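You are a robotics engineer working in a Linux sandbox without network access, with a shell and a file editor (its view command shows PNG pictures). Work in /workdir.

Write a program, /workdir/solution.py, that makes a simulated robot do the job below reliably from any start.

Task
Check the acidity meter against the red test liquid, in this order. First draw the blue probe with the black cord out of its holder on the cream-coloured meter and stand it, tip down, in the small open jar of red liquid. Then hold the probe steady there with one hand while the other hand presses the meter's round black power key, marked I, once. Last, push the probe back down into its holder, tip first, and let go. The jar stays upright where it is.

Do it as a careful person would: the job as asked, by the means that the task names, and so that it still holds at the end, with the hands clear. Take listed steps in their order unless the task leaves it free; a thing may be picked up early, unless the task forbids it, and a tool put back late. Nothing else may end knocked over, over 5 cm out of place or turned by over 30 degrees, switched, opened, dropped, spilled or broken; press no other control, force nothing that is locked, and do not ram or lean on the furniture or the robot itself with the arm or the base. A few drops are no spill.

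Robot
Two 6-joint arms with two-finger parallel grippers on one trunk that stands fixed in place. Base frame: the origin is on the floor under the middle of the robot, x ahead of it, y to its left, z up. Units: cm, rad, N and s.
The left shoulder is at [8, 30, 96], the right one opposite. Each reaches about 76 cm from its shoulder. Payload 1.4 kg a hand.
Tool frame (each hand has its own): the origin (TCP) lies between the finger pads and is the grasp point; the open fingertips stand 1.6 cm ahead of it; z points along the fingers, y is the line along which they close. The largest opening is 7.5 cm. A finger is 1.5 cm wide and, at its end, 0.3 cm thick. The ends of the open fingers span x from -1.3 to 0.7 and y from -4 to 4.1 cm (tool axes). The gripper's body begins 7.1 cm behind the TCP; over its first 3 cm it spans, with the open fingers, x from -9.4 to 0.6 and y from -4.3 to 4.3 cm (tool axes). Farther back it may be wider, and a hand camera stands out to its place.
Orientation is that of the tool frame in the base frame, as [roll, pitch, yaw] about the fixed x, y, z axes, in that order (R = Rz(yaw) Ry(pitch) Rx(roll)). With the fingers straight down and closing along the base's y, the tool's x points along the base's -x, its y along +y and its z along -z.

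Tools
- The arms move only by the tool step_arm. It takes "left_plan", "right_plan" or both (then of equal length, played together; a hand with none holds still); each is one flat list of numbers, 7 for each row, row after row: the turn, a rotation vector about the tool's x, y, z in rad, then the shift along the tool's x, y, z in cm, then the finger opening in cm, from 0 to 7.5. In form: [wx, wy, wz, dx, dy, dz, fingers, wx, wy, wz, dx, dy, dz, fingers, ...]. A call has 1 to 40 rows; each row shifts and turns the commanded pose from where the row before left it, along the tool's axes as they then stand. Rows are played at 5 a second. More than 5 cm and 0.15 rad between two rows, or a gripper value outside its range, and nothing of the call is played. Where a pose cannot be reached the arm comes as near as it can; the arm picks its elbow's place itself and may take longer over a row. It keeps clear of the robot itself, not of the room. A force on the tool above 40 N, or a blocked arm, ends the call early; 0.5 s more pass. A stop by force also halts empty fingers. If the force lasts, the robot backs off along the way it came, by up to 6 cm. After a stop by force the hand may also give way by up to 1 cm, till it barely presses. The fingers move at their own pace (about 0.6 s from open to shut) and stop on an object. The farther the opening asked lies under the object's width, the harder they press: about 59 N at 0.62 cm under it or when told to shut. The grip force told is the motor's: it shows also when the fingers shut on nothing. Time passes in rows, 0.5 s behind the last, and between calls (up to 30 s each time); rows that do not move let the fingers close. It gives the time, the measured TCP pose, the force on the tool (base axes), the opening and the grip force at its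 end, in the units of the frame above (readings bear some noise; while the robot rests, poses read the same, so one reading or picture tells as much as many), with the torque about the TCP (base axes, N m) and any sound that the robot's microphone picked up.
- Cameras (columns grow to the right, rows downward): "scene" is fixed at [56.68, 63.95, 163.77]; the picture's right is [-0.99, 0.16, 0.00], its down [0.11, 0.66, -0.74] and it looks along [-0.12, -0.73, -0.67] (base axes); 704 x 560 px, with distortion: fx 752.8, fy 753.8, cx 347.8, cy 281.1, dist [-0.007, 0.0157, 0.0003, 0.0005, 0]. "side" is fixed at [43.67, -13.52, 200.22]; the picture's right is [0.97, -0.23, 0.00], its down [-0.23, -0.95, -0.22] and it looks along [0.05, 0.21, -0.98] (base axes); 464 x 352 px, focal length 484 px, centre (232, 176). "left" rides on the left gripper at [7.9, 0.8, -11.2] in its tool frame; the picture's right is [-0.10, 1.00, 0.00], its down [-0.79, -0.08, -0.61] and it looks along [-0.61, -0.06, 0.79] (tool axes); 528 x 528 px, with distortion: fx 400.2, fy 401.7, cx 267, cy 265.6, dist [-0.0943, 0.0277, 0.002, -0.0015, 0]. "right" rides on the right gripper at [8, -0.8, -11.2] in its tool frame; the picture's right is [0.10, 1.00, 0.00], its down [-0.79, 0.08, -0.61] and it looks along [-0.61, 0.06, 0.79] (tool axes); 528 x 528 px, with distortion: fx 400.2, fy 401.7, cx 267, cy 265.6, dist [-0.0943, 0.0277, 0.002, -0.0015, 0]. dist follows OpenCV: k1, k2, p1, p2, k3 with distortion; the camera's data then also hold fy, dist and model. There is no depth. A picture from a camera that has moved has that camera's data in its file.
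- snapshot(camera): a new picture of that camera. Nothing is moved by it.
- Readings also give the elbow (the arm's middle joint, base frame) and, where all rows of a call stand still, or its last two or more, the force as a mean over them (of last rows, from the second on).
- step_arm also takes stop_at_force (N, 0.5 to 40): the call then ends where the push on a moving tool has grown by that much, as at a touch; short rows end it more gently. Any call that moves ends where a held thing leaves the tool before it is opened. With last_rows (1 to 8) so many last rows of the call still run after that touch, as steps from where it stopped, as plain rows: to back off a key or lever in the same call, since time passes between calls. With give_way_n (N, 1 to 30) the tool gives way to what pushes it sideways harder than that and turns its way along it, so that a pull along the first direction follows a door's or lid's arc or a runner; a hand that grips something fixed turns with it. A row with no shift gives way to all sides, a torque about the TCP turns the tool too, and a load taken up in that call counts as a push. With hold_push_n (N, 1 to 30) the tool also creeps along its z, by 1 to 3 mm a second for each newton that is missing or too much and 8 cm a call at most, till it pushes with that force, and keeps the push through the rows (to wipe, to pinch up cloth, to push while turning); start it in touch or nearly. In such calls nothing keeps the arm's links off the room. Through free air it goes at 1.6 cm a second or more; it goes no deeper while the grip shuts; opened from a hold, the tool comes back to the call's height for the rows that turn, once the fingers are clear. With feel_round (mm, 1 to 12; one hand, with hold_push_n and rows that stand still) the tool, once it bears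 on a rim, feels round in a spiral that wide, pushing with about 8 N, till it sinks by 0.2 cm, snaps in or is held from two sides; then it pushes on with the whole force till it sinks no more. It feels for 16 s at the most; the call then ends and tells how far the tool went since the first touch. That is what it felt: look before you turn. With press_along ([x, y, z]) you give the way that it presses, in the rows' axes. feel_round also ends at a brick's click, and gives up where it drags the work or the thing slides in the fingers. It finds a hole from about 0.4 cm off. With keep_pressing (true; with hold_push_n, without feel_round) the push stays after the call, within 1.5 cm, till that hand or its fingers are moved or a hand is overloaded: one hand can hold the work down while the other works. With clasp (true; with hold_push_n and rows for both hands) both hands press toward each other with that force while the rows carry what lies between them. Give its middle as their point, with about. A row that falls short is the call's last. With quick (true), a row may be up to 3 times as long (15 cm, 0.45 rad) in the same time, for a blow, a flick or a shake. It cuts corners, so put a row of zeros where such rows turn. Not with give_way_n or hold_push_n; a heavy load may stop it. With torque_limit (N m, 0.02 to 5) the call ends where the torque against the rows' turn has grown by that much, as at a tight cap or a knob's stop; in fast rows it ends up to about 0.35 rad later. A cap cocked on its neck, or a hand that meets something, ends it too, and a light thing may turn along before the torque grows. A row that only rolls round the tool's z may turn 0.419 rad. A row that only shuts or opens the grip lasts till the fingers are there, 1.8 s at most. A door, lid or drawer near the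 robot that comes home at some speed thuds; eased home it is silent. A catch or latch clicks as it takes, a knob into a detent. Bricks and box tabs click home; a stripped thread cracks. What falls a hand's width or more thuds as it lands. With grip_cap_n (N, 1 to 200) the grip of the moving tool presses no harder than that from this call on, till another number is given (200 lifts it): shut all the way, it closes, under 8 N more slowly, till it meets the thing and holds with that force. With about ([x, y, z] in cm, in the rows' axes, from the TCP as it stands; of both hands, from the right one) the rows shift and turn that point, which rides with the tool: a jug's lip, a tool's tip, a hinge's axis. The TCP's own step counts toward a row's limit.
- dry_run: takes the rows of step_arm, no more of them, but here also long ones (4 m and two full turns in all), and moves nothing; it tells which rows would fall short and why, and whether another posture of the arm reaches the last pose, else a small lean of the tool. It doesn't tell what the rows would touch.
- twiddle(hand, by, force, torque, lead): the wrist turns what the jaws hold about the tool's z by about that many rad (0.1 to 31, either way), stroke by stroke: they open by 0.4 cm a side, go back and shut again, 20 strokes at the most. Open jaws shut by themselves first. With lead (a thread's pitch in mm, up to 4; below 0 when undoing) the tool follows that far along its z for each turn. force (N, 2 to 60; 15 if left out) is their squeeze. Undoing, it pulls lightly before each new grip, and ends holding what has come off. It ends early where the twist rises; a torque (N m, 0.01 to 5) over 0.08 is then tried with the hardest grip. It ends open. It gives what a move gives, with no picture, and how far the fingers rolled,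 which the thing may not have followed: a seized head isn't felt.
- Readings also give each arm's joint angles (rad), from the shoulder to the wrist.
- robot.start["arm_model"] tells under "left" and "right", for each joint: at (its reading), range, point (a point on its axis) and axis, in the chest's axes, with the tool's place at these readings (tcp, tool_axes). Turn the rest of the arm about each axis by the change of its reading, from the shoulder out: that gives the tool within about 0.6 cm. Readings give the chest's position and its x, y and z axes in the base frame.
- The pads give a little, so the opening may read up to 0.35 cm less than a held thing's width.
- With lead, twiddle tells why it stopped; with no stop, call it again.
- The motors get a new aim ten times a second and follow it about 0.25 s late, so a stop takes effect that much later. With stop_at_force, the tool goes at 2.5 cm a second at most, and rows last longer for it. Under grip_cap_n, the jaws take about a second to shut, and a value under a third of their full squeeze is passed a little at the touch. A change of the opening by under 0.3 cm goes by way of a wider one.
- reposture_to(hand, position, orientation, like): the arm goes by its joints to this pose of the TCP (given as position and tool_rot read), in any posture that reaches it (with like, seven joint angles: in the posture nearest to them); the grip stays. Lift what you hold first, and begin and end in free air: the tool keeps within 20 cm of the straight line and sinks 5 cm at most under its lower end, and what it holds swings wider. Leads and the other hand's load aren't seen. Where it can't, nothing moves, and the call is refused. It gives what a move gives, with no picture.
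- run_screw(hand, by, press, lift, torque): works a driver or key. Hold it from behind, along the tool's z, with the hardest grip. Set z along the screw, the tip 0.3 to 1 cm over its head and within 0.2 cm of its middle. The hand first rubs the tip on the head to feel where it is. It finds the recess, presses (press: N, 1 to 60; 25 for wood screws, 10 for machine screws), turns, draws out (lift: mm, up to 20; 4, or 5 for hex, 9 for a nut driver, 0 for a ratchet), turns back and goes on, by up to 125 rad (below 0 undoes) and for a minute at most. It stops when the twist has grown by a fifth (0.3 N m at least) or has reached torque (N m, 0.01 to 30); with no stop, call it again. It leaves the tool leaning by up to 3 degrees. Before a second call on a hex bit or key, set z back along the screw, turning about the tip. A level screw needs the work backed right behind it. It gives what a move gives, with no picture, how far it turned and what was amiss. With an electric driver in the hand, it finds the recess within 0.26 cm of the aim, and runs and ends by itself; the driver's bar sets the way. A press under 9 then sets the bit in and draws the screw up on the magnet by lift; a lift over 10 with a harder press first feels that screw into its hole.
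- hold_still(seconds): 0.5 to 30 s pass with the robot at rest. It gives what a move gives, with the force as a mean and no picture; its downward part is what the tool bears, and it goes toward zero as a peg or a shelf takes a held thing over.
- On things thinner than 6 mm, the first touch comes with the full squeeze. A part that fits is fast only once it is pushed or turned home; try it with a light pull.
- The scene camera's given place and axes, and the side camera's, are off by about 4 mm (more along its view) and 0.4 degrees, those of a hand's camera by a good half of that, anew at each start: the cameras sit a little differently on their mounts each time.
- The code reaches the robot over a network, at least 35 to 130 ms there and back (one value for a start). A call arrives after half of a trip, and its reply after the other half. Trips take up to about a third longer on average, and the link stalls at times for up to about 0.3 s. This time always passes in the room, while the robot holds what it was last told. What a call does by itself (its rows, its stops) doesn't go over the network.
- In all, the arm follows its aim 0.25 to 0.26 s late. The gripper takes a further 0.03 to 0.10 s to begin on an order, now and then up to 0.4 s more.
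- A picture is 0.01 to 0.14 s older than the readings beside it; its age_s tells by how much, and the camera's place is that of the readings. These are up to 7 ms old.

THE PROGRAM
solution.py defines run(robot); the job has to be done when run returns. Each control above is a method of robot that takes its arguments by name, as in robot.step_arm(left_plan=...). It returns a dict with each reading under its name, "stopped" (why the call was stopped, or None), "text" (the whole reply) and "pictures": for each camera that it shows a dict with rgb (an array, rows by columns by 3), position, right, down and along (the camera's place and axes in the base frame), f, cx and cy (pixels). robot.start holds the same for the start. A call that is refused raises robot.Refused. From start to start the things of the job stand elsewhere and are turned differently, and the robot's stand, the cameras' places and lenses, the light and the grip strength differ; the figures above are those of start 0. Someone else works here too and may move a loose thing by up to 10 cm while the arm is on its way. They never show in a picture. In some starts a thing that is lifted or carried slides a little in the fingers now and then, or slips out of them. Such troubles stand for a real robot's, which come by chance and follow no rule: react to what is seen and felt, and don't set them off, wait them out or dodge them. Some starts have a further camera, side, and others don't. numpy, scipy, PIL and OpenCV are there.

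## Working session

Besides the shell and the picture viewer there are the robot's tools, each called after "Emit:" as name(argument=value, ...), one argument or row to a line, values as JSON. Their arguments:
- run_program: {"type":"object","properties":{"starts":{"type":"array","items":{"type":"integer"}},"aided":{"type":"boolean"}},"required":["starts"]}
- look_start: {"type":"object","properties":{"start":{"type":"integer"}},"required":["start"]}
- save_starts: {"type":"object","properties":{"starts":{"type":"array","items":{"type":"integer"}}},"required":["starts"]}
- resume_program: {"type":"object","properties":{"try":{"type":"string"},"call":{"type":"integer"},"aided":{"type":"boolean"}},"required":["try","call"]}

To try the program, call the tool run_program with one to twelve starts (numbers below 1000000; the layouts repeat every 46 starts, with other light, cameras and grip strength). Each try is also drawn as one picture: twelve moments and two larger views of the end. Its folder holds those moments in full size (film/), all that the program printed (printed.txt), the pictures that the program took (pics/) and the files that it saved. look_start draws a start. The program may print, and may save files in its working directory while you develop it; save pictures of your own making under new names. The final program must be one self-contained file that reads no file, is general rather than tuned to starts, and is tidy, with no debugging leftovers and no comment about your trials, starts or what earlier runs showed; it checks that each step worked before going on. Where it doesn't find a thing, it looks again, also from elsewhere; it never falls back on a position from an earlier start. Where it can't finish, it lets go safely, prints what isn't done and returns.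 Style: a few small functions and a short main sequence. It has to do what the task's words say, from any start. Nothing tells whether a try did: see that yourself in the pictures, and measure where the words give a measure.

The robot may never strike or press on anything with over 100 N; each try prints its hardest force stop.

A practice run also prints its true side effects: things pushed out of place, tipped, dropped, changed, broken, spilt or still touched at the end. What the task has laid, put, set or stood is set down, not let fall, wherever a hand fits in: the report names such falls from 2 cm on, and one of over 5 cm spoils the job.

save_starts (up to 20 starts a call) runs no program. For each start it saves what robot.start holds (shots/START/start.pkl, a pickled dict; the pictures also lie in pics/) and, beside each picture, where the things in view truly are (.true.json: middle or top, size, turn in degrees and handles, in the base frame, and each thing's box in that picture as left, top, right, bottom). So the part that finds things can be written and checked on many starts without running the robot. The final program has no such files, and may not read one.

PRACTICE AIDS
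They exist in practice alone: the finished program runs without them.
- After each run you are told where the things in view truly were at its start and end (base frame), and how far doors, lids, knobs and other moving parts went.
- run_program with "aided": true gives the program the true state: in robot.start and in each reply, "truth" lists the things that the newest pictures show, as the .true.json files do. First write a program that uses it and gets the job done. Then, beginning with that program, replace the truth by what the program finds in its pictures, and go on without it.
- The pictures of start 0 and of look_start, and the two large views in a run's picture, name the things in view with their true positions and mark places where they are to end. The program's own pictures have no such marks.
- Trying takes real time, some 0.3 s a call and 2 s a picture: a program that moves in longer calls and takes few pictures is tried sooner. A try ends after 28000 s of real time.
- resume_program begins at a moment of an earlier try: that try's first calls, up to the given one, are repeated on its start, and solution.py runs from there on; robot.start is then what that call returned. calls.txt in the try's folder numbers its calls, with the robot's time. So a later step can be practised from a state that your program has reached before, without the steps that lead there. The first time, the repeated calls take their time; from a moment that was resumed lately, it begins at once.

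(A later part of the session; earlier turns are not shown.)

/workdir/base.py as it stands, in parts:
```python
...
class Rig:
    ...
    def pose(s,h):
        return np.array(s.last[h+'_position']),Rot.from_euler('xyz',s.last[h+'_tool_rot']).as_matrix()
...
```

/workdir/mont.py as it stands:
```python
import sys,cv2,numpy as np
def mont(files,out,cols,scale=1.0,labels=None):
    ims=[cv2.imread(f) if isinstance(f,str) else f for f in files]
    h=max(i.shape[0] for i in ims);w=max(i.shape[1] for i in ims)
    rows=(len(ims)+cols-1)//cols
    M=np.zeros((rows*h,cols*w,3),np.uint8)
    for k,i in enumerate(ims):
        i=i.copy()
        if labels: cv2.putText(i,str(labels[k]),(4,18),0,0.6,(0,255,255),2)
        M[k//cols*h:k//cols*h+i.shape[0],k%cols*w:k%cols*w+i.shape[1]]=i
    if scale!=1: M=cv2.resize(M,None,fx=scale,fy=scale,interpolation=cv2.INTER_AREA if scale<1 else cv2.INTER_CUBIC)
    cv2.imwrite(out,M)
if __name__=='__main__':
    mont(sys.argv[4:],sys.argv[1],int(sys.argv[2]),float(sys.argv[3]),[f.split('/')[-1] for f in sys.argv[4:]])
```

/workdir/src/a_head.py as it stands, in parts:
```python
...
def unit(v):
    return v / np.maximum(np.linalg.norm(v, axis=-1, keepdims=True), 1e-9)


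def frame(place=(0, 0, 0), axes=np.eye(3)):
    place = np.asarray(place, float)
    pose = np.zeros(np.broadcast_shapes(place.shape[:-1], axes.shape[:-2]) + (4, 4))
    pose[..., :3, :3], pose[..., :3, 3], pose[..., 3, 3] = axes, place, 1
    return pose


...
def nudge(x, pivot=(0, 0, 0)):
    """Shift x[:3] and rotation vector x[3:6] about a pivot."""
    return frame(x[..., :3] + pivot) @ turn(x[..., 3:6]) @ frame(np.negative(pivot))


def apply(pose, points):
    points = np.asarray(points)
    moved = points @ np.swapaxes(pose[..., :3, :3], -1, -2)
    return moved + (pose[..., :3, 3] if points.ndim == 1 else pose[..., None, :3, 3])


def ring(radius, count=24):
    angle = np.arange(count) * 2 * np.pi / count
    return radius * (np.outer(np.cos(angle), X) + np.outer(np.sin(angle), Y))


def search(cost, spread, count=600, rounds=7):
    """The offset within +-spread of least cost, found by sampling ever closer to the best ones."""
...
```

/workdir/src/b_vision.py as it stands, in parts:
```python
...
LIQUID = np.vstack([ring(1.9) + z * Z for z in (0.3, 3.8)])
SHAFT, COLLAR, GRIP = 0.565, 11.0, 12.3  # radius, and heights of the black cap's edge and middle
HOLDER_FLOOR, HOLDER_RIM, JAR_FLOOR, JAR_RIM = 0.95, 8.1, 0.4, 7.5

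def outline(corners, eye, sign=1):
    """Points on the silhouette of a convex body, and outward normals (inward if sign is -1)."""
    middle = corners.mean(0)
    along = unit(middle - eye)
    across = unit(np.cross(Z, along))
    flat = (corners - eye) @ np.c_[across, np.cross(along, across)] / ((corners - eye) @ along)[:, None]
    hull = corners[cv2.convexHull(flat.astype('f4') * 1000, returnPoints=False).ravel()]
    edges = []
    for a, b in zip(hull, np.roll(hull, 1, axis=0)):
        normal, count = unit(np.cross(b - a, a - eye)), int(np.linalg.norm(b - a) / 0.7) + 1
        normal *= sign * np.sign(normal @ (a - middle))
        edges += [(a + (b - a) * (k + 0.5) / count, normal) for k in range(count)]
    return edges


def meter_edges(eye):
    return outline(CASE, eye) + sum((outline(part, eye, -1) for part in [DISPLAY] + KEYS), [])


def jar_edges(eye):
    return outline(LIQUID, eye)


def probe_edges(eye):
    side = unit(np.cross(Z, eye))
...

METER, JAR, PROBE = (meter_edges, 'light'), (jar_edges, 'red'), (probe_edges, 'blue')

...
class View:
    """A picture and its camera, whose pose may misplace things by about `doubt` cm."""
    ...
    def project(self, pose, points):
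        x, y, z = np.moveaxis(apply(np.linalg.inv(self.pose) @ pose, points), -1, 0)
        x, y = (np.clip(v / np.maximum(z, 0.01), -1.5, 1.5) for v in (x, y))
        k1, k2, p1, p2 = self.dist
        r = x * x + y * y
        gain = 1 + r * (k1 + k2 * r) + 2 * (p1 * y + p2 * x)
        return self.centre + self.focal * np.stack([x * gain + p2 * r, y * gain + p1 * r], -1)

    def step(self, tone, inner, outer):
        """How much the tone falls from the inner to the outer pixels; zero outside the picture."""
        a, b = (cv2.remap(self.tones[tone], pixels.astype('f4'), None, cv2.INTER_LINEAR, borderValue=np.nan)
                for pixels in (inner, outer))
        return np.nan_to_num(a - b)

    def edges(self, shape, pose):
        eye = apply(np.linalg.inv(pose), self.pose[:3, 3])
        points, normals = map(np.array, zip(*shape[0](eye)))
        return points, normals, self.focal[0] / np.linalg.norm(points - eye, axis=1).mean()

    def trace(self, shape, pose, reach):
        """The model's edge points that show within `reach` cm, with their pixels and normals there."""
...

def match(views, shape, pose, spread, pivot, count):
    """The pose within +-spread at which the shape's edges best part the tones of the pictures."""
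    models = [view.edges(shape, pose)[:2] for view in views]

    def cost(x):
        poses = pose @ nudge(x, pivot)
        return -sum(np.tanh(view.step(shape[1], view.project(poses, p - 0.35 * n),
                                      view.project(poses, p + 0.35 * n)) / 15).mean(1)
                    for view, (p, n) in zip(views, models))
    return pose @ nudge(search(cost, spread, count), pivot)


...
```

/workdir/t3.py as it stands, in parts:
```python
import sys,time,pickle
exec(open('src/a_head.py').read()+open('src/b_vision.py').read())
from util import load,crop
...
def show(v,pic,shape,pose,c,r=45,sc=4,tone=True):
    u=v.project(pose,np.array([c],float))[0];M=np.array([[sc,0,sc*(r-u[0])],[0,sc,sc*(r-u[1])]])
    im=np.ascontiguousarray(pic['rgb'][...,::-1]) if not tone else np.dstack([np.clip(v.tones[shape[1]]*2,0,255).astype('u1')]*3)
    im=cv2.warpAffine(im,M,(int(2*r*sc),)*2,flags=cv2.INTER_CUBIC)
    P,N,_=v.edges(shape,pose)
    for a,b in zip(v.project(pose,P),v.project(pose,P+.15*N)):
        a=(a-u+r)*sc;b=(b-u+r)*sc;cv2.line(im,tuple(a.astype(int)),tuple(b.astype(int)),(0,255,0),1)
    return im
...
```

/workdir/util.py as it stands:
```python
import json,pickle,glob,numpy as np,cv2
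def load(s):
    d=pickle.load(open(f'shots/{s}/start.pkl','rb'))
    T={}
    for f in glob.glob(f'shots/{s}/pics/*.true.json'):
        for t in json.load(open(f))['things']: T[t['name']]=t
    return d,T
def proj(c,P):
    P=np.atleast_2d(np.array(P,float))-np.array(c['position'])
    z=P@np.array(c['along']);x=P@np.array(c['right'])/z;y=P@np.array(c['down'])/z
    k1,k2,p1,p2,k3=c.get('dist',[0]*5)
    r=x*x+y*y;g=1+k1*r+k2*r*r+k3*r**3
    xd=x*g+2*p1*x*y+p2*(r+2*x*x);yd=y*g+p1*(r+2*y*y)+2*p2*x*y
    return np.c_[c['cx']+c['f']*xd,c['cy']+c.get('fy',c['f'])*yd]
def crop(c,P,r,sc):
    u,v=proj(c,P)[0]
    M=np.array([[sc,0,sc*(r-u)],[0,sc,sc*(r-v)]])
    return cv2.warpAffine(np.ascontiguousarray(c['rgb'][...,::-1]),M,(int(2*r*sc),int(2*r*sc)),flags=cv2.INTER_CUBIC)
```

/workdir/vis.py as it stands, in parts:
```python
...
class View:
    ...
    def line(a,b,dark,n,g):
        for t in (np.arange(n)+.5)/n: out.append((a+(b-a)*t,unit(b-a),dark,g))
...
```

```bash
cd /workdir; python - <<'E'
s=open('src/b_vision.py').read()
i=s.index('def match(')
s=s[:i]+'''def contrast(views, shape, pose, pivot=(0, 0, 0)):
    """Scores offsets from a pose by how well the shape's edges part the tones of the pictures."""
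    models = [view.edges(shape, pose)[:2] for view in views]

    def score(x):
        poses = pose @ nudge(x, pivot)
        return np.mean([np.tanh(view.step(shape[1], view.project(poses, p - shape[2] * n),
                                          view.project(poses, p + shape[2] * n)) / 15).mean(1)
                        for view, (p, n) in zip(views, models)], axis=0)
    return score


def locate(views, shape, pose, spread, pivot=(0, 0, 0), count=3000):
    """Fit a shape within +-spread of a pose; gives the fit and each view's share of agreeing edges."""
    spread, score = np.array(spread) + 1e-6, contrast(views, shape, pose, pivot)
    x = np.r_[search(lambda x: -score(x), spread, count) / spread, np.zeros(2 * len(views))]

    def placed(x):
        return pose @ nudge(x[:6] * spread, pivot)

    def misses(x):
        return [((view.project(placed(x), points) + 2 * shift * view.doubt * scale - found) * across).sum(1)
                for view, shift, (points, found, across, _, scale) in zip(views, x[6:].reshape(-1, 2), traces)]
    for reach in (0.6, 0.4, 0.3, 0.3):
        traces = [view.trace(shape, placed(x), reach) for view in views]
        for _ in range(2):
            weights = 1 / np.hypot(1, np.concatenate(misses(x)) / 0.8)
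            x = least_squares(lambda x: np.r_[weights * np.concatenate(misses(x)), 1.5 * x], x).x
    return placed(x), np.array([(abs(m) < 1.2).sum() / trace[3] for m, trace in zip(misses(x), traces)])


def register(view, meter, shift, angle):
    """Correct a view's camera pose so that it shows the meter where it is; tells whether that worked."""
    eye = apply(np.linalg.inv(meter), view.pose[:3, 3])
    seen, share = locate([view], METER, meter, [shift] * 3 + [angle] * 3, eye, int(6000 * shift))
    if share[0] > 0.55:
        view.pose, view.doubt = meter @ np.linalg.inv(seen) @ view.pose, 0.05
    return share[0] > 0.55


def find_jar(views, near, reach):
    """The jar of red liquid within reach of a place, or None. Flat red lids are set aside."""
    for _ in range(4):
        jar, shares = locate(views, JAR, near, [reach, reach, 0, 0, 0, 0], count=int(12 * reach ** 2))
        lid, _ = locate(views, LID, jar, [3, 3, 0, 0, 0, 0], count=300)
        as_jar, as_lid = (contrast(views, *fit)(np.zeros((1, 6)))[0] for fit in ((JAR, jar), (LID, lid)))
        if as_jar > as_lid:
            return jar if shares.max() > 0.4 else None
        for view in views:
            cv2.fillConvexPoly(view.tones['red'], cv2.convexHull(view.project(lid, 1.2 * DISC).astype('i4')), 0)
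    return None

'''
s=s.replace('''def jar_edges(eye):
    return outline(LIQUID, eye)


''','')
s=s.replace("METER, JAR, PROBE = (meter_edges, 'light'), (jar_edges, 'red'), (probe_edges, 'blue')",
"""# A shape is its edges as seen from a place, the tone that it stands out by, and its edges' breadth.
METER, PROBE = (meter_edges, 'light', 0.35), (probe_edges, 'blue', 0.4)
JAR, LID = (lambda eye: outline(LIQUID, eye), 'red', 0.55), (lambda eye: outline(DISC, eye), 'red', 0.55)""")
s=s.replace("SHAFT, COLLAR,","DISC = np.vstack([ring(2.6) + z * Z for z in (0.0, 1.4)])\nSHAFT, COLLAR,")
open('src/b_vision.py','w').write(s)
E
cat > t4.py <<'E'
import sys,time
exec(open('src/a_head.py').read()+open('src/b_vision.py').read())
from util import load
np.set_printoptions(precision=2,suppress=True,linewidth=160)
for s in range(int(sys.argv[1]),60,2):
    d,T=load(s);t=time.time()
    V=[View(d['pictures'][c],.6) for c in('scene','side')]
    O=np.array(T['meter probe']['centre']);J=np.array(T['red buffer jar']['centre']);o=f'{s:2d} '
    p,sh=locate(V,METER,frame((70,0,90)),[20,35,0,0,0,.8],(0,-7,0),count=40000)
    o+=f'{(p[:2,3]-O[:2])} {np.degrees(Rotation.from_matrix(p[:3,:3]).as_rotvec())[2]:.1f} {sh} | '
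    ok=[register(v,p,1.2,.016) for v in V];o+=str(np.array(ok)*1)
    for vs in (V[:1],V[1:],V):
        import copy;vs=copy.deepcopy(vs)
        for v in vs:v.doubt=.2
        j=find_jar(vs,p@frame((-22,0,0)),32)
        o+=' None' if j is None else f' {(np.linalg.inv(p)@j)[:2,3]-(J-O)[:2]}'
    print(o,round(time.time()-t,1),flush=True)
E
export OMP_NUM_THREADS=1 OPENBLAS_NUM_THREADS=1; python t4.py 0 > o0 & python t4.py 1 > o1; wait; cat o0 o1 | sort -n
```

```text
 0 [ 0.28 -0.29] -0.2 [0.84 0.48] | [1 1] [-0.3   0.08] [ 0.06 -0.11] [-0.1 -0. ] 1.8
 1 [-0.19 -0.1 ] -0.1 [0.79 0.98] | [1 1] [-0.05 -0.  ] [-0.33  0.1 ] [-0.18  0.06] 1.8
 2 [0.25 0.48] -0.3 [0.46 0.41] | [1 1] [ 0.18 -0.16] [ 0.15 -0.35] [ 0.1 -0.2] 1.8
 3 [0.07 0.72] 0.1 [0.27 0.41] | [1 1] [-0.13 -0.13] [ 0.15 -0.27] [-0.01 -0.19] 1.8
 4 [ 0.12 -0.08] 0.2 [0.59 0.92] | [1 1] [0.1  0.01] [0.12 0.09] [0.12 0.05] 1.7
 5 [0.18 0.99] -0.1 [0.94 0.97] | [1 1] [ 0.03 -0.  ] [ 0.05 -0.13] [ 0.05 -0.08] 1.8
 6 [0.08 1.59] -1.4 [0.34 0.16] | [1 1] [-0.14  0.2 ] [-0.63 -0.51] [-0.44 -0.31] 2.1
 7 [0.26 1.12] 0.3 [0.92 0.37] | [1 1] [-0.22 -0.42] [-0.02 -0.14] [-0.13 -0.24] 1.9
 8 [-0.3   0.81] -0.6 [0.05 0.29] | [1 1] [ 0.22 -0.31] [-0.05 -0.32] [ 0.07 -0.34] 1.8
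 9 [ 1.35 -0.94] 0.2 [0.34 0.49] | [1 1] [-0.24  0.15] [-0.34  0.39] [-0.33  0.3 ] 1.8
10 [-0.18 -0.46] 0.0 [0.11 0.95] | [1 1] [0.08 0.18] [ 0.14 -0.15] [ 0.18 -0.  ] 1.7
11 [0.96 1.2 ] 1.1 [0.13 0.37] | [0 1] [-1.9  -1.49] [-0.08 -0.06] [-0.45 -0.07] 2.1
12 [-0.87  0.37] -0.1 [0.34 0.5 ] | [1 1] [0.56 0.35] [ 0.04 -0.32] [ 0.23 -0.1 ] 2.1
13 [ 0.88 -0.11] -0.3 [0.2  0.91] | [0 1] [-0.05  0.68] [-0.06  0.02] [-0.15  0.42] 1.9
14 [-0.25  0.83] 0.4 [0.75 0.46] | [1 1] [ 0.1 -0. ] [ 0.08 -0.34] [ 0.11 -0.2 ] 1.8
15 [-0.09 -0.43] 0.2 [0.49 0.81] | [1 1] [-0.1  -0.13] [0.07 0.26] [0.01 0.11] 1.7
16 [0.18 0.5 ] -0.2 [0.19 0.66] | [1 1] [-0.15 -0.48] [-0.22 -0.36] [-0.18 -0.4 ] 2.2
17 [0.32 0.52] -0.2 [0.46 0.9 ] | [1 1] None [-0.02 -0.01] [-0.02 -0.02] 2.1
18 [-1.05  0.04] 0.0 [0.21 0.46] | [0 1] [1.53 0.22] [ 0.42 -0.1 ] [1.29 0.39] 1.9
19 [0.42 0.26] -0.2 [0.73 0.54] | [1 1] [0.13 0.03] [-0.38  0.1 ] [-0.18  0.12] 1.8
20 [0.49 0.24] 0.6 [1.   0.55] | [1 1] [-0.11 -0.1 ] [0.03 0.15] [-0.02  0.04] 2.0
21 [0.15 1.56] -0.3 [0.25 0.43] | [1 1] [0.08 0.11] [ 0.14 -0.13] [ 0.1  -0.04] 2.3
22 [-0.27 -1.22] 0.0 [0.32 0.47] | [1 1] [-0.38 -0.12] [-0.03  0.51] [-0.16  0.33] 1.9
23 [-0.87 -0.99] -0.3 [0.27 0.03] | [1 1] [0.27 0.16] [0.24 0.22] [0.26 0.19] 2.3
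24 [-0.24  1.24] 0.8 [0.13 0.5 ] | [0 1] [ 1.51 -0.93] [ 0.1  -0.01] [ 0.43 -0.33] 1.9
25 [-0.76  0.81] 0.1 [0.03 0.99] | [0 1] [ 0.78 -1.28] [ 0.2  -0.08] [ 0.48 -0.27] 1.7
26 [ 0.79 -0.01] -0.3 [0.19 0.93] | [1 1] [-0.11  0.06] [-0.04  0.2 ] [-0.08  0.16] 1.9
27 [-0.48  0.33] -0.3 [0.36 0.36] | [1 1] [ 0.03 -0.31] [ 0.19 -0.06] [ 0.14 -0.14] 1.7
28 [ 0.98 -0.35] -0.0 [0.14 0.9 ] | [0 1] [-1.38  0.59] [-3.36 27.89] [-0.72  0.11] 1.9
29 [0.14 0.45] -0.2 [0.23 0.84] | [1 1] None [-0.18 -0.05] [-0.14 -0.  ] 2.3
30 [-0.25 -0.11] -0.0 [0.24 1.  ] | [1 1] [ 0.45 -0.04] None [0.13 0.09] 2.3
31 [0.89 0.83] -0.1 [0.25 0.87] | [1 1] [-0.15 -0.05] [-0.25  0.  ] [-0.18 -0.02] 2.5
32 [0.32 0.58] -0.2 [0.19 0.93] | [1 1] [-0.13 -0.25] [-0.25 -0.1 ] [-0.21 -0.15] 2.1
33 [0.55 0.26] 0.2 [0.36 0.75] | [0 1] [-0.39 -0.94] [-0.2  -0.01] [-0.28 -0.31] 2.3
34 [0.03 1.1 ] -0.0 [0.41 0.55] | [1 1] [-0.04 -0.14] [ 0.02 -0.11] [-0.   -0.12] 2.0
35 [0.82 0.13] -0.5 [0.17 0.93] | [1 1] [-0.18  0.27] [-0.21 -0.09] [-0.19  0.04] 1.9
36 [-0.03  0.53] -0.0 [0.79 0.9 ] | [1 1] [0.03 0.01] [-0.04  0.06] [-0.01  0.03] 2.3
37 [ 0.13 -0.69] -0.1 [0.43 0.91] | [1 1] [-0.18  0.08] [-0.21  0.1 ] [-0.2   0.09] 1.8
38 [0.65 0.28] -0.2 [0.65 0.63] | [1 1] [-0.15 -0.31] [-0.01 -0.24] [-0.06 -0.27] 1.8
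39 [-1.6  -0.82] 0.1 [0.26 1.  ] | [0 1] [1.26 0.25] [0.08 0.06] [0.36 0.14] 1.7
40 [0.19 0.74] -0.4 [0.15 0.72] | [1 1] [-0.24 -0.37] [-0.17 -0.28] [-0.18 -0.31] 1.8
41 [ 0.36 -1.04] -0.0 [0.23 0.9 ] | [0 1] [0.12 2.02] [ 0.29 -0.12] None 1.7
42 [0.44 1.13] -0.2 [0.19 0.81] | [0 1] [-0.44 -1.13] [-0.17 -0.14] [-0.19 -0.48] 2.2
43 [0.81 0.91] 0.1 [1.   0.35] | [1 1] [-0.4   0.12] [-0.01 -0.23] [-0.2  -0.11] 1.8
44 [ 0.64 -0.1 ] 0.1 [0.72 0.91] | [0 1] [-0.13 -0.01] [-6.   20.89] [-0.11  0.04] 2.0
45 [ 0.61 -0.42] -1.0 [0.23 0.3 ] | [1 1] [-0.39 -0.02] [-0.25  0.03] [-0.32 -0.01] 2.1
46 [ 0.95 -0.07] -0.5 [0.29 0.91] | [1 1] [-0.23  0.13] [-0.19  0.08] [-0.21  0.11] 2.4
47 [0.38 0.08] -0.3 [0.82 0.8 ] | [1 1] [-0.06  0.33] [-0.4  -0.18] [-0.24  0.  ] 2.0
48 [-0.93 -0.09] -0.0 [0.19 0.82] | [1 1] [ 0.06 -0.33] [ 0.27 -0.05] [ 0.18 -0.15] 2.0
49 [-0.16  0.72] 0.1 [0.31 0.98] | [1 1] [ 8.14 14.01] [ 0.11 -0.  ] [ 0.23 -0.06] 1.8
50 [0.04 0.46] -0.3 [0.39 0.87] | [1 1] [-0.07 -0.15] [-0.05 -0.17] [-0.05 -0.16] 1.8
51 [ 0.17 -0.25] 0.4 [0.24 0.45] | [1 1] [0.17 0.31] [0.09 0.37] [0.13 0.36] 2.5
52 [0.01 0.29] -0.3 [0.45 1.  ] | [1 1] [0.2  0.35] [ 0.02 -0.16] [0.05 0.02] 2.0
53 [-0.21  1.19] 0.3 [0.14 0.41] | [0 1] [-0.17  0.55] [ 0.13 -0.13] [0.02 0.67] 2.1
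54 [-0.37  0.07] -0.1 [0.78 0.92] | [1 1] [-0.08  0.01] [0.03 0.01] [-0.02  0.01] 2.1
55 [ 0.44 -0.52] 0.5 [0.33 0.81] | [1 1] [-0.15  0.2 ] [-0.09  0.37] [-0.11  0.3 ] 2.2
56 [0.66 0.19] -0.3 [0.08 0.95] | [1 1] [-0.26 -0.14] [-0.4  -0.11] [-0.33 -0.12] 2.3
57 [ 1.2 -0.7] -0.2 [0.43 1.  ] | [1 1] [-0.2   0.33] [-0.29  0.18] [-0.24  0.26] 2.2
58 [ 0.22 -0.35] -0.5 [0.45 0.89] | [1 1] [-0.12  0.1 ] [-0.27 -0.31] [-0.18 -0.11] 1.9
59 [-0.42  0.94] -0.1 [0.2  0.45] | [1 1] [4.33 6.52] [-0.06  0.05] [-0.15 -0.01] 2.0
```

```bash
cd /workdir; cat > t5.py <<'E'
from t3 import *
ims=[];S=(8,11,13,18,24,25,28,33,38,39,41,42,44,53,31,48)
for s in S:
    d,T=load(s);v=View(d['pictures']['scene'],.5);O=frame(np.array(T['meter probe']['centre'])*[1,1,0]+[0,0,90])
    ok=register(v,O,1.2,.016)
    ims+=[show(v,d['pictures']['scene'],METER,O,(0,-6,4),85,2.5,0)];print(s,ok,end=' ')
mont(ims,'m.png',4,1,S)
E
python t5.py
```

```text
8 True 11 True 13 True 18 False 24 True 25 True 28 False 33 True 38 True 39 True 41 True 42 True 44 False 53 False 31 True 48 True 
```

View /workdir/m.png

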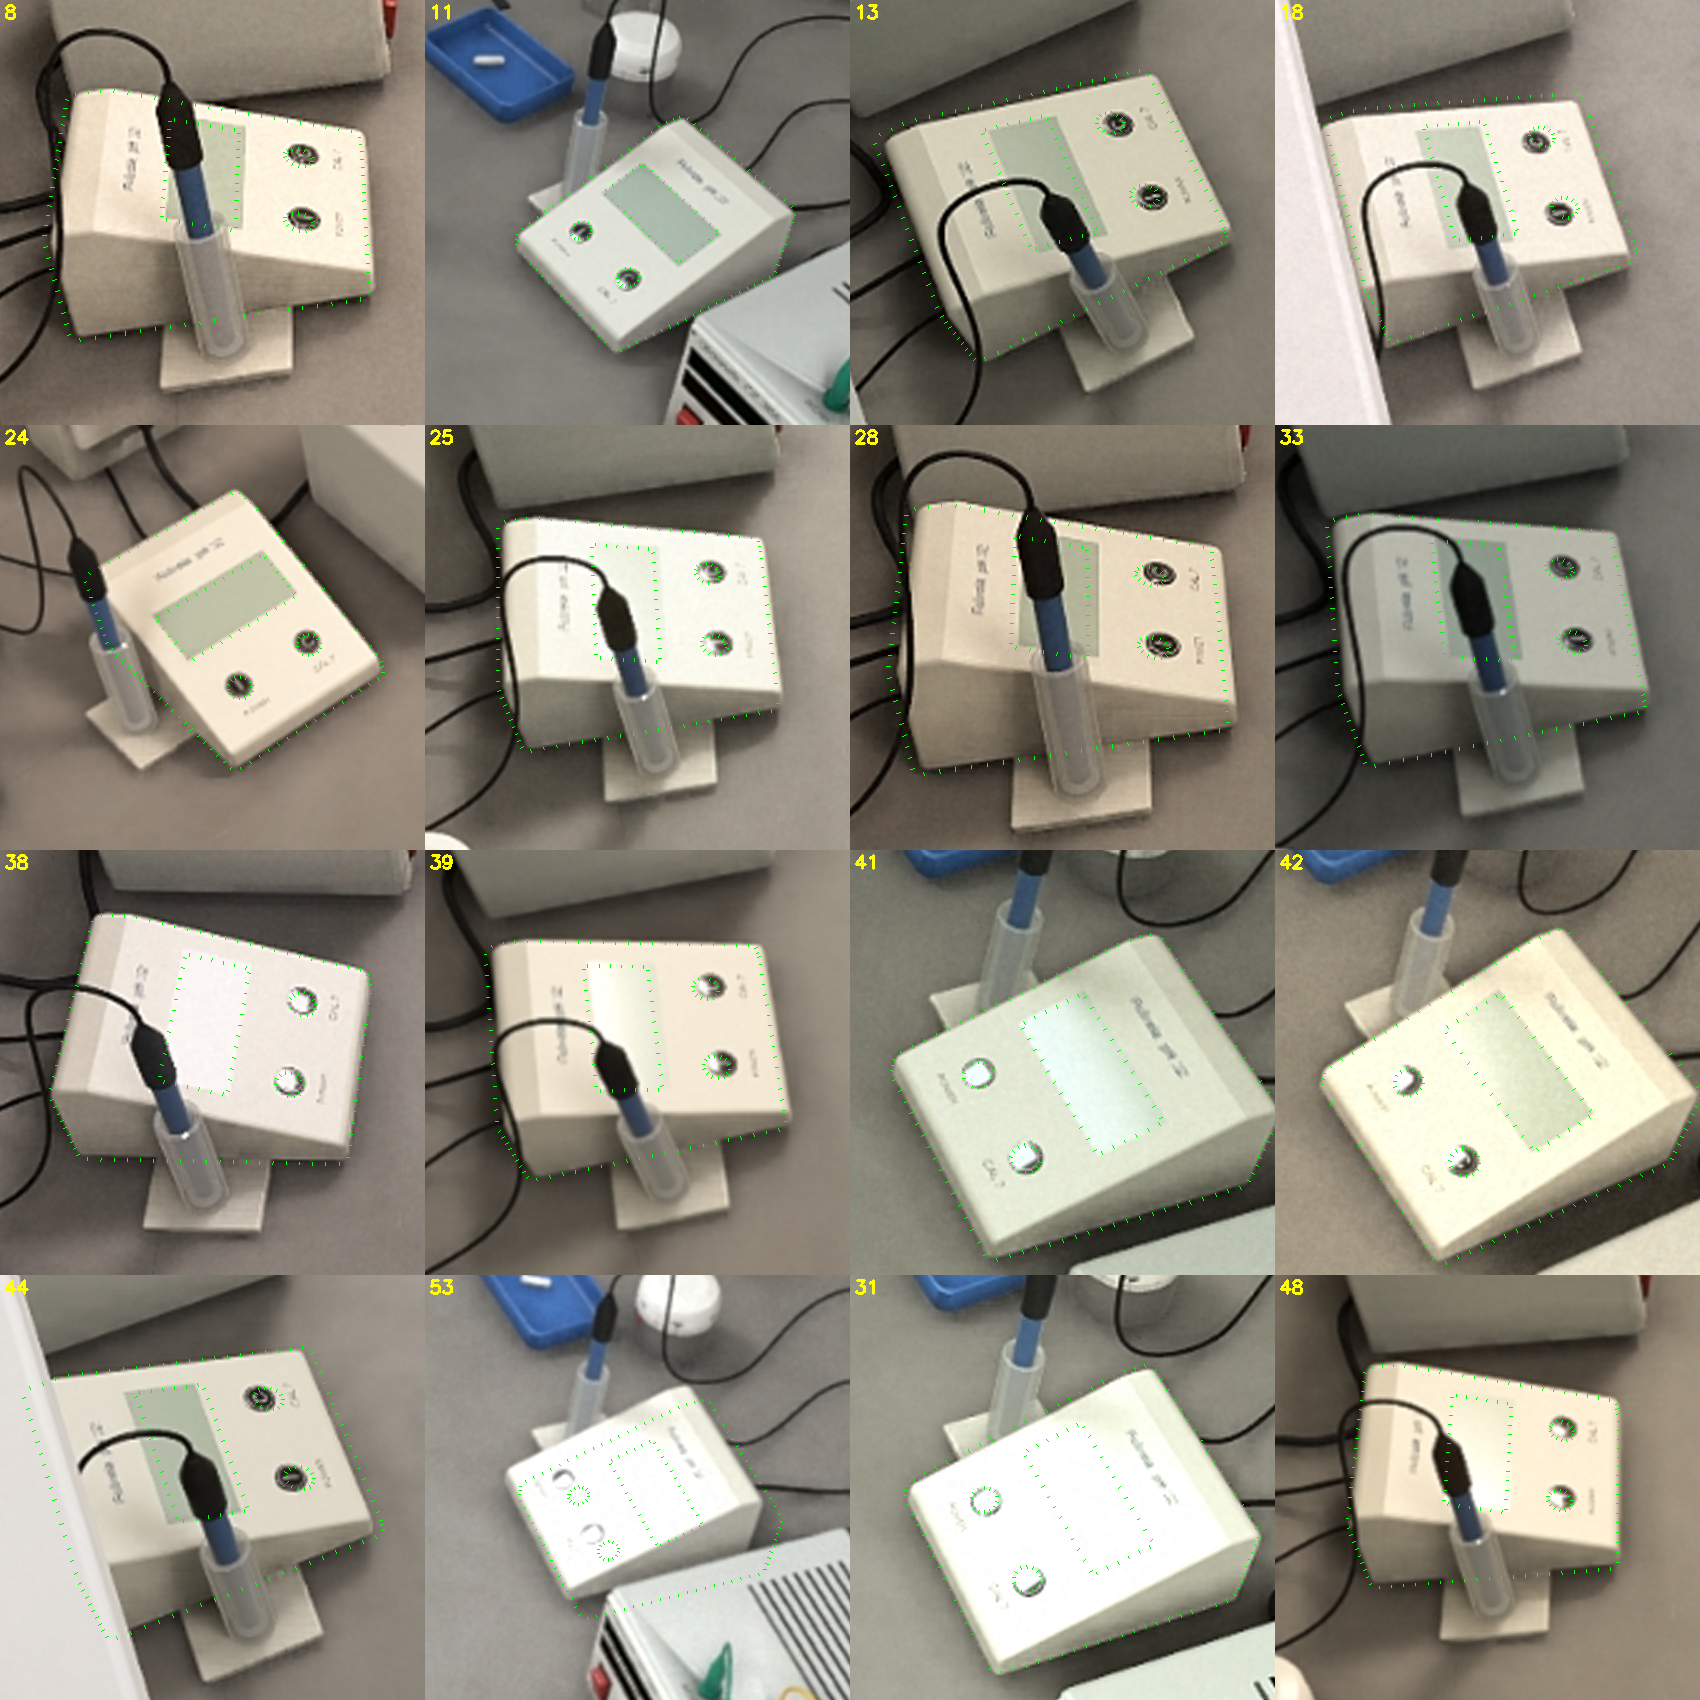

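```bash
cd /workdir; python - <<'E'
s=open('src/b_vision.py').read()
s=s.replace('''    eye = apply(np.linalg.inv(meter), view.pose[:3, 3])
    seen, share = locate([view], METER, meter, [shift] * 3 + [angle] * 3, eye, int(6000 * shift))
    if share[0] > 0.55:
        view.pose, view.doubt = meter @ np.linalg.inv(seen) @ view.pose, 0.05
    return share[0] > 0.55
''','''    eye = apply(np.linalg.inv(meter), view.pose[:3, 3])
    seen, (share,) = locate([view], METER, meter, [shift] * 3 + [angle] * 3, eye, int(6000 * shift))
    if share > 0.55:
        view.pose, view.doubt = meter @ np.linalg.inv(seen) @ view.pose, 0.05
    return share > 0.55
''')
s=s.replace("2 * shift * view.doubt * scale","shift * slack * view.doubt * scale")
s=s.replace("    def placed(x):","    slack = 2 * (len(views) > 1)\n\n    def placed(x):").replace("np.zeros(2 * len(views))]\n\n    slack","np.zeros(2 * len(views))]\n    slack")
open('src/b_vision.py','w').write(s)
s=open('t4.py').read()
s=s.replace("p,sh=locate(V,METER,frame((70,0,90)),[20,35,0,0,0,.8],(0,-7,0),count=40000)","F=[locate([v],METER,frame((70,0,90)),[20,35,0,0,0,.8],(0,-7,0),count=40000) for v in V];p=max(F,key=lambda f:f[1][0])[0];sh=np.array([f[1][0] for f in F])")
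open('t4.py','w').write(s)
E
export OMP_NUM_THREADS=1 OPENBLAS_NUM_THREADS=1; python t4.py 0 > o0 & python t4.py 1 > o1; wait; cat o0 o1 | sort -n
```

```text
 0 [ 0.1  -0.86] -0.2 [0.83 1.  ] | [1 1] [-0.07 -0.  ] [-0.01 -0.07] [-0.06 -0.02] 2.1
 1 [0.04 0.29] -0.2 [0.82 0.98] | [1 1] [-0.12 -0.16] [-0.33  0.04] [-0.2  -0.04] 2.1
 2 [-0.25 -0.32] 0.2 [0.94 0.88] | [1 1] [0. 0.] [-0.12 -0.01] [-0.09  0.02] 2.1
 3 [-0.71 -0.01] 0.5 [0.97 0.77] | [1 1] [-0.1   0.05] [0.17 0.04] [0.02 0.05] 2.0
 4 [ 0.29 -0.15] 0.1 [0.84 0.89] | [1 1] [0.09 0.07] [-0.04  0.14] [0.   0.14] 2.0
 5 [0.37 0.62] -0.0 [0.91 1.  ] | [1 1] [-0.09  0.08] [-0.26 -0.02] [-0.16  0.03] 2.1
 6 [-0.76  0.14] -0.0 [0.86 0.97] | [1 1] [-0.05  0.  ] [-0.21  0.03] [-0.12  0.05] 2.5
 7 [0.01 0.87] 0.4 [0.97 0.87] | [1 1] [ 0.27 -0.22] [-0.32  0.16] [-0.08  0.1 ] 2.2
 8 [-0.18  0.35] -0.2 [0.78 0.92] | [1 1] [0.1  0.01] [-0.31 -0.06] [-0.13 -0.09] 2.2
 9 [-0.34  0.26] 0.2 [0.92 0.65] | [1 1] [0.08 0.02] [-0.06  0.15] [0.02 0.06] 2.2
10 [ 0.1  -0.79] -0.1 [0.91 0.95] | [1 1] [-0.03  0.07] [-0.05  0.08] [-0.03  0.09] 2.0
11 [0.64 0.09] -0.3 [0.87 0.93] | [1 1] [-0.03 -0.01] [-0.24  0.12] [-0.14  0.08] 2.5
12 [-0.17  0.26] -0.1 [0.79 0.99] | [1 1] [0.01 0.06] [-0.22 -0.12] [-0.12 -0.06] 2.5
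13 [1.09 0.23] -0.1 [0.89 0.91] | [1 1] [ 0.07 -0.15] [-0.38  0.1 ] [-0.13 -0.08] 2.5
14 [-0.29 -0.19] 0.1 [0.87 0.97] | [1 1] [0.04 0.12] [-0.04 -0.  ] [0.   0.06] 2.1
15 [-1.29 -0.46] 0.5 [0.96 0.87] | [1 1] [ 0. -0.] [-0.16  0.27] [-0.07  0.15] 2.0
16 [ 0.17 -0.13] 0.1 [0.85 0.97] | [1 1] [ 0.18 -0.1 ] [-0.38 -0.08] [-0.11 -0.07] 2.5
17 [0.78 0.37] -0.4 [0.87 0.96] | [1 1] None [-0.3  -0.05] [-7.41 14.94] 2.2
18 [0.4 0.1] 0.0 [0.81 1.  ] | [1 1] [-0.01 -0.03] [-0.12 -0.05] [-0.05 -0.02] 2.1
19 [-0.14  0.27] -0.3 [0.9  0.98] | [1 1] [-0.03 -0.01] [-0.11  0.08] [-0.09  0.04] 2.1
20 [0.64 0.39] 0.7 [1.   0.84] | [1 1] [-0.12 -0.04] [-0.12  0.23] [-0.11  0.08] 2.1
21 [0.21 0.46] -0.1 [0.93 1.  ] | [1 1] [0.09 0.16] [-0.06  0.02] [0.   0.08] 2.5
22 [-0.22 -0.12] -0.1 [0.77 0.86] | [1 1] [-0.03  0.02] [-0.21  0.22] [-0.12  0.14] 2.1
23 [0.32 0.39] -0.2 [0.76 0.99] | [1 1] [-0.12 -0.09] [-0.33  0.09] [-0.23  0.04] 2.9
24 [0.21 0.43] -0.0 [0.86 0.98] | [1 1] [-0.17 -0.06] [-0.28 -0.05] [-0.23 -0.06] 2.1
25 [-0.49  0.74] 0.1 [0.73 1.  ] | [1 1] [ 0.09 -0.02] [-0.08 -0.11] [ 0.02 -0.06] 2.0
26 [0.62 0.27] -0.1 [0.85 0.93] | [1 1] [0.06 0.11] [-0.09  0.15] [-0.    0.14] 2.3
27 [-0.92 -0.87] 0.1 [0.99 0.78] | [1 1] [-0.2   0.05] [-0.14  0.24] [-0.14  0.18] 2.2
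28 [0.74 0.03] 0.2 [0.83 0.91] | [1 1] [0.15 0.08] [-3.39 27.85] [-0.03 -0.02] 2.0
29 [-0.57 -0.43] -0.1 [0.98 0.9 ] | [1 1] None [-0.23  0.04] [-0.22  0.1 ] 2.4
30 [-0.3  0.2] -0.1 [0.91 1.  ] | [1 1] [ 0.08 -0.04] None [-0.04 -0.07] 2.5
31 [0.4  0.69] -0.3 [0.73 0.9 ] | [1 1] [-0.02  0.12] [-0.41  0.04] [-0.18  0.1 ] 2.7
32 [0.25 0.23] -0.2 [0.87 0.94] | [1 1] [-0.08 -0.09] [-0.37 -0.06] [-0.23 -0.05] 2.3
33 [-0.24 -0.34] -0.2 [0.77 0.92] | [1 1] [ 0.04 -0.04] [-0.19  0.14] [-0.05  0.02] 2.4
34 [0.3  0.57] 0.0 [0.89 1.  ] | [1 1] [-0.03  0.08] [-0.03  0.05] [-0.04  0.07] 2.3
35 [0.78 0.09] -0.6 [0.81 0.91] | [1 1] [-0.05  0.03] [-0.36  0.06] [-0.2   0.06] 2.0
36 [-0.36  0.09] 0.2 [0.94 0.89] | [1 1] [-0.18  0.09] [-0.24  0.23] [-0.21  0.16] 2.5
37 [-1.32 -0.46] 0.2 [0.95 0.94] | [1 1] [-0.06  0.06] [-0.28  0.14] [-0.17  0.1 ] 2.3
38 [ 1.09 -0.54] -0.4 [0.36 1.  ] | [1 1] [-0.15 -0.1 ] [0.01 1.55] [-0.08 -0.09] 2.1
39 [-1.3  -0.34] 0.1 [0.68 1.  ] | [1 1] [ 0.08 -0.07] [-0.03  0.07] [0.04 0.02] 2.2
40 [-0.59 -0.39] -0.6 [0.91 0.9 ] | [1 1] [-0.18 -0.01] [-0.29 -0.07] [-0.2  -0.06] 2.0
41 [ 0.34 -0.92] -0.1 [0.77 0.91] | [1 1] [-0.02  0.03] [ 0.3  -0.28] [ 0.09 -0.05] 2.1
42 [-0.05 -0.26] -0.5 [0.89 0.81] | [1 1] [0.02 0.11] [-0.3  -0.07] [-0.11 -0.01] 2.7
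43 [0.15 1.09] 0.2 [0.99 0.91] | [1 1] [0.09 0.07] [-0.13  0.14] [-0.02  0.11] 2.4
44 [0.46 0.22] 0.0 [0.75 0.91] | [1 1] [0.1  0.02] [-6.11 20.89] [-0.03  0.06] 2.1
45 [0.06 0.3 ] -0.2 [0.91 0.92] | [1 1] [-0.11  0.03] [-0.2   0.04] [-0.16  0.03] 2.6
46 [-0.16  0.01] -0.3 [0.97 0.91] | [1 1] [0.   0.13] [-0.36  0.06] [-0.2   0.05] 2.5
47 [ 0.11 -0.39] -0.3 [0.87 0.97] | [1 1] [-0.03  0.09] [-0.17 -0.07] [-0.1   0.01] 2.0
48 [-0.34  0.  ] -0.2 [0.67 0.99] | [1 1] [-0.02 -0.03] [-0.14 -0.09] [-0.08 -0.07] 1.9
49 [0.12 0.43] 0.2 [0.87 0.99] | [1 1] [ 7.89 14.21] [-0.24  0.07] [-0.1   0.07] 1.9
50 [-0.28 -0.21] -0.5 [0.87 0.99] | [1 1] [0.   0.05] [-0.14  0.08] [-0.08  0.1 ] 1.8
51 [0.44 0.79] -0.0 [0.72 0.94] | [1 1] [-0.03 -0.15] [-0.2  0. ] [-0.09 -0.  ] 2.4
52 [-0.04  0.11] -0.3 [0.99 1.  ] | [1 1] [-0.11  0.17] [-0.09 -0.11] [-0.11 -0.01] 1.9
53 [0.2  0.17] -0.1 [0.42 1.  ] | [0 1] [-0.65  1.38] [-0.18  0.01] [-0.36  1.41] 2.1
54 [-0.15 -0.23] -0.1 [0.91 0.97] | [1 1] [-0.02  0.05] [-0.16 -0.  ] [-0.09  0.07] 2.0
55 [0.29 1.22] 0.7 [0.99 0.86] | [1 1] [-0.02 -0.02] [-0.14  0.26] [-0.08  0.11] 2.1
56 [0.25 0.02] -0.6 [0.77 0.97] | [1 1] [-0.04 -0.07] [-0.45  0.1 ] [-0.24  0.02] 2.4
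57 [ 0.59 -0.08] -0.4 [0.87 1.  ] | [1 1] [-0.03  0.11] [-0.33  0.13] [-0.18  0.14] 2.3
58 [-0.16 -0.64] -0.2 [0.9  0.95] | [1 1] [-0.04  0.1 ] [-0.01 -0.12] [-0.03 -0.01] 1.9
59 [-0.26  0.33] -0.0 [0.84 0.95] | [1 1] [4.44 6.67] [-0.27  0.2 ] [-0.22  0.12] 2.2
```

```bash
cd /workdir; python - <<'E'
s=open('src/b_vision.py').read()
i=s.index('def outline(');j=s.index('def meter_edges')
s=s[:i]+'''def border(line, eye, inside, sign=1):
    """Points along a line of a body's silhouette, with outward normals (inward if sign is -1)."""
    edges = []
    for a, b in zip(line, line[1:]):
        normal, count = unit(np.cross(b - a, a - eye)), int(np.linalg.norm(b - a) / 0.7) + 1
        normal *= sign * np.sign(normal @ (a - inside))
        edges += [(a + (b - a) * (k + 0.5) / count, normal) for k in range(count)]
    return edges


def outline(corners, eye, sign=1):
    middle = corners.mean(0)
    along = unit(middle - eye)
    across = unit(np.cross(Z, along))
    flat = (corners - eye) @ np.c_[across, np.cross(along, across)] / ((corners - eye) @ along)[:, None]
    hull = cv2.convexHull(flat.astype('f4') * 1000, returnPoints=False).ravel()
    return border(corners[np.r_[hull, hull[0]]], eye, middle, sign)


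def finger_edges(eye):
    return sum((border(tip, eye, tip.mean(0), -1) for tip in (FINGER, FINGER * (1, -1, 1))), [])


'''+s[j:]
s=s.replace("SHAFT, COLLAR,","FINGER = np.array([(-2.6, 3.75, -1.0), (-1.7, 3.75, 0), (-0.2, 3.75, 1.7), (0.8, 3.75, 1.7), (0.8, 4.05, 1.7), (0.8, 4.45, 0), (0.8, 4.9, -1.5)])\nSHAFT, COLLAR,")
s=s.replace("METER, PROBE = (meter_edges, 'light', 0.35), (probe_edges, 'blue', 0.4)","METER, PROBE, FINGERS = (meter_edges, 'light', 0.35), (probe_edges, 'blue', 0.4), (finger_edges, 'light', 0.15)")
open('src/b_vision.py','w').write(s)
E
cat > t6.py <<'E'
from t3 import *
import glob,t3
ims=[];A=[]
def tool(r,h): return frame(r[h+'_position'],Rotation.from_euler('xyz',r[h+'_tool_rot']).as_matrix())
for s in range(60):
    d,T=load(s)
    for h in('left','right'):
        v=View(d['pictures'][h],.1);t=tool(d,h);p,sh=locate([v],FINGERS,t,[.7,.7,.7,0,0,0])
        A.append((h=='left',sh[0],*(np.linalg.inv(t)@p)[:3,3]))
        if s<4: ims.append(show(v,d['pictures'][h],FINGERS,p,(0,3.9*(-1)**s,.5),60,3.5,0))
A=np.array(A)
for k in(0,1):
    B=A[(A[:,0]==k)&(A[:,1]>.6)];print(k,len(B),B.mean(0),B.std(0))
for f in sorted(glob.glob('runs/00[68]*/log.pkl')):
  for h in('left','right'):
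    o=[]
    for l in pickle.load(open(f,'rb')):
        if l['cam']==h and l['read'][h+'_opening']>7.4:
            v=View(l['pic'],.1);t=tool(l['read'],h);p,sh=locate([v],FINGERS,t,[.7,.7,.7,0,0,0]);o.append((sh[0],*(np.linalg.inv(t)@p)[:3,3]))
    print(f,h,len(o),np.mean(o,0),np.std(o,0))
mont(ims,'m.png',4)
E
python t6.py
```

```text
0 33 [ 0.    0.67 -0.28 -0.01 -0.2 ] [0.   0.02 0.16 0.1  0.22]
1 46 [ 1.    0.68 -0.32 -0.08 -0.22] [0.   0.03 0.23 0.16 0.25]
runs/006_start0/log.pkl left 9 [ 0.64 -0.56 -0.06  0.19] [0.07 0.04 0.02 0.04]
runs/006_start0/log.pkl right 9 [ 0.69  0.05  0.01 -0.42] [0.04 0.01 0.03 0.02]
runs/006_start3/log.pkl left 1 [ 0.67 -0.16 -0.02 -0.43] [0. 0. 0. 0.]
runs/006_start3/log.pkl right 9 [ 0.7  -0.4  -0.12  0.22] [0.01 0.06 0.02 0.03]
runs/006_start31/log.pkl left 5 [ 0.63 -0.41 -0.23  0.04] [0.05 0.01 0.02 0.04]
runs/006_start31/log.pkl right 9 [ 0.66 -0.38  0.14 -0.29] [0.05 0.03 0.03 0.02]
runs/006_start4/log.pkl left 1 [ 0.67 -0.19  0.17 -0.62] [0. 0. 0. 0.]
runs/006_start4/log.pkl right 9 [ 0.69 -0.19  0.14  0.15] [0.05 0.1  0.07 0.23]
runs/008_start12/log.pkl left 13 [ 0.57 -0.31 -0.1  -0.22] [0.11 0.08 0.02 0.13]
runs/008_start12/log.pkl right 1 [ 0.7  -0.49  0.09  0.  ] [0. 0. 0. 0.]
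```

View /workdir/m.png

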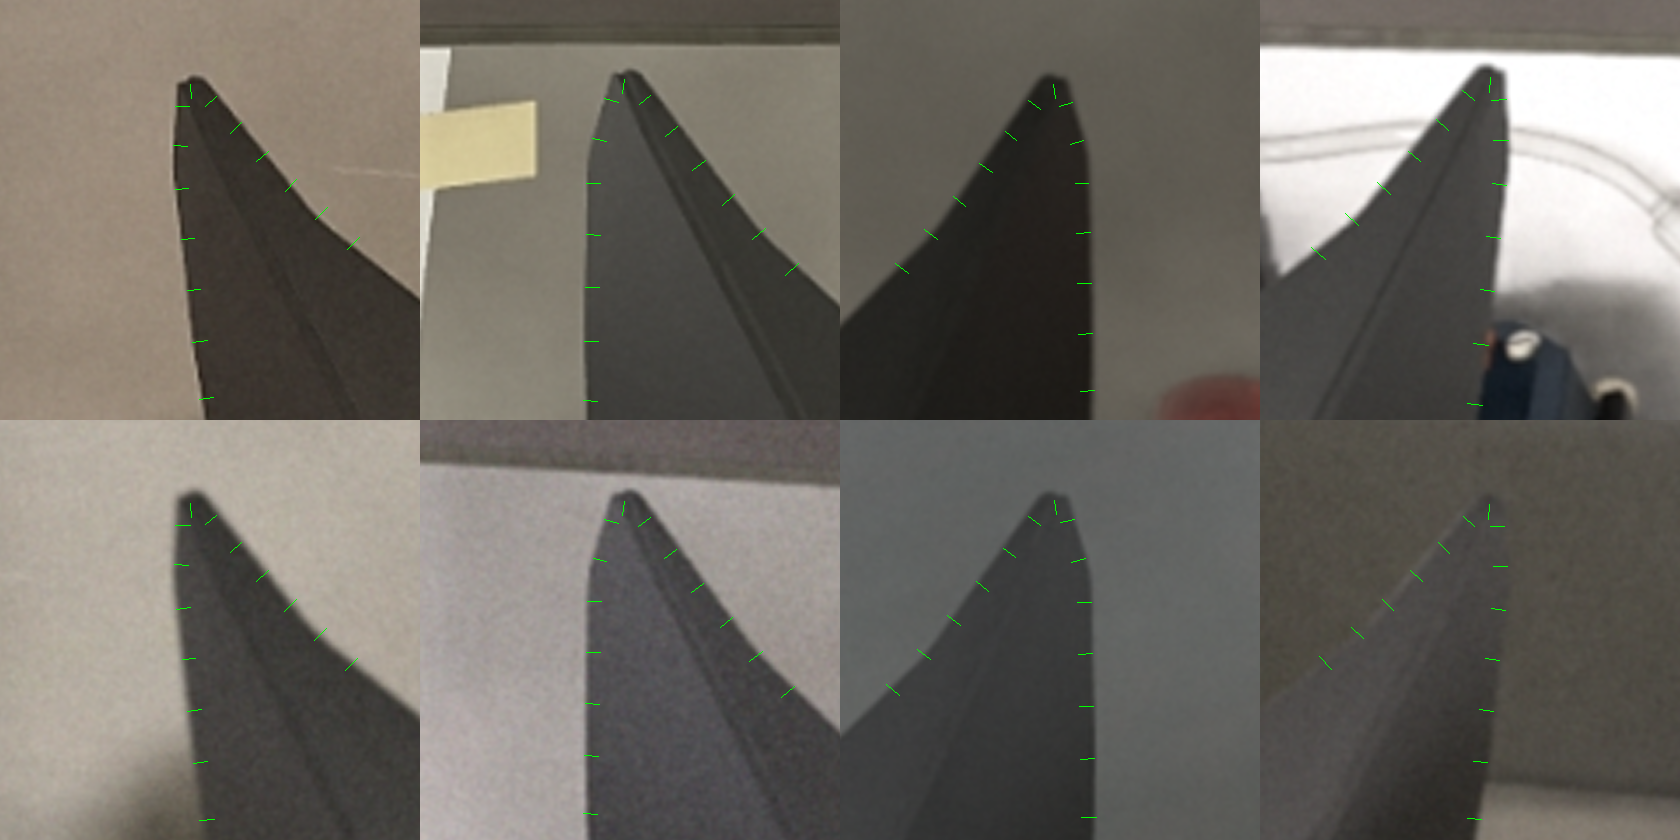

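```bash
cd /workdir; cat > t7.py <<'E'
exec(open('t3.py').read().split("if __name__")[0])
def tool(r,h): return frame(r[h+'_position'],Rotation.from_euler('xyz',r[h+'_tool_rot']).as_matrix())
VS=[]
for s in range(60):
    d,T=load(s)
    for h in('left','right'): VS.append((View(d['pictures'][h],.1),tool(d,h),h))
def mk(a): return np.array([(a[0],a[1],-1),(a[2],a[3],.6),(a[4],a[5],a[6]),(.7,a[7],a[8]),(.7,a[9],a[10]),(.7,a[11],-1.7)])
a0=np.array([-2.6,3.75,-1.2,3.75,.6,3.75,1.7,4.1,1.7,4.5,-.6,5.]);a=a0.copy()
for it in range(5):
    FINGER=mk(a);D=[]
    for v,t,h in VS:
        p,sh=locate([v],FINGERS,t,[.7,.7,.7,0,0,0],count=1000)
        if sh[0]>.55: D.append((v,t,(np.linalg.inv(t)@p)[:3,3],v.trace(FINGERS,p,.3),sh[0]))
    m=np.mean([d[2] for d in D],0);print(len(D),'mean',m,'std',np.std([d[2] for d in D],0),np.median([d[4] for d in D]))
    # express traced points as (segment, fraction, side)
    def dec(P):
        o=[]
        for p in P:
            s=np.sign(p[1]);q=p*[1,s,1];A,B=FINGER[:-1],FINGER[1:];f=((q-A)*(B-A)).sum(1)/((B-A)**2).sum(1);k=np.linalg.norm(A+f.clip(0,1)[:,None]*(B-A)-q,axis=1).argmin();o.append((k,f[k],s))
        return np.array(o)
    K=[dec(d[3][0]) for d in D]
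    def res(a):
        F=mk(a);r=[]
        for (v,t,o,tr,_),k in zip(D,K):
            i=k[:,0].astype(int);P=F[i]+k[:,1:2]*(F[i+1]-F[i]);P[:,1]*=k[:,2]
            r.append(((v.project(t,P+o-m)-tr[1])*tr[2]).sum(1))
        return np.r_[np.concatenate(r),(a-a0)*3]
    s=least_squares(res,a,loss='soft_l1');a=s.x;print(a,np.median(abs(s.fun)))
FINGER=mk(a);print(FINGER.round(2).tolist());ims=[]
for s in range(4):
    d,T=load(s)
    for h in('left','right'):
        v=View(d['pictures'][h],.1);t=tool(d,h);p,sh=locate([v],FINGERS,t,[.7,.7,.7,0,0,0]);ims.append(show(v,d['pictures'][h],FINGERS,p,(0,3.9*(-1)**s,.5),60,3.5,0))
mont(ims,'m.png',4)
E
python t7.py
```

```text
94 mean [-0.23 -0.05 -0.05] std [0.2  0.15 0.22] 0.6333333333333333
[-2.99  3.86 -1.6   3.76  0.05  3.79  1.8   3.89  1.82  4.41 -1.21  4.6 ] 1.245280636042298
116 mean [ 0.02 -0.04 -0.07] std [0.2  0.15 0.25] 0.8571428571428571
[-2.58  3.78 -1.55  3.78  9.33  3.85  8.01  4.93 -4.58  4.22  0.09  4.35] 1.0058115626045443
0 mean nan std nan nan
numpy/_core/fromnumeric.py:3860: RuntimeWarning: Mean of empty slice.
  return _methods._mean(a, axis=axis, dtype=dtype,
numpy/_core/_methods.py:144: RuntimeWarning: invalid value encountered in scalar divide
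  ret = ret.dtype.type(ret / rcount)
numpy/_core/_methods.py:222: RuntimeWarning: Degrees of freedom <= 0 for slice
  ret = _var(a, axis=axis, dtype=dtype, out=out, ddof=ddof,
numpy/_core/_methods.py:180: RuntimeWarning: invalid value encountered in divide
  arrmean = um.true_divide(arrmean, div, out=arrmean,
numpy/_core/_methods.py:214: RuntimeWarning: invalid value encountered in scalar divide
  ret = ret.dtype.type(ret / rcount)
Traceback (most recent call last):
  File "/workdir/t7.py", line 28, in <module>
    s=least_squares(res,a,loss='soft_l1');a=s.x;print(a,np.median(abs(s.fun)))
  File "/workdir/t7.py", line 27, in res
    return np.r_[np.concatenate(r),(a-a0)*3]
                 ~~~~~~~~~~~~~~^^^
ValueError: need at least one array to concatenate
```

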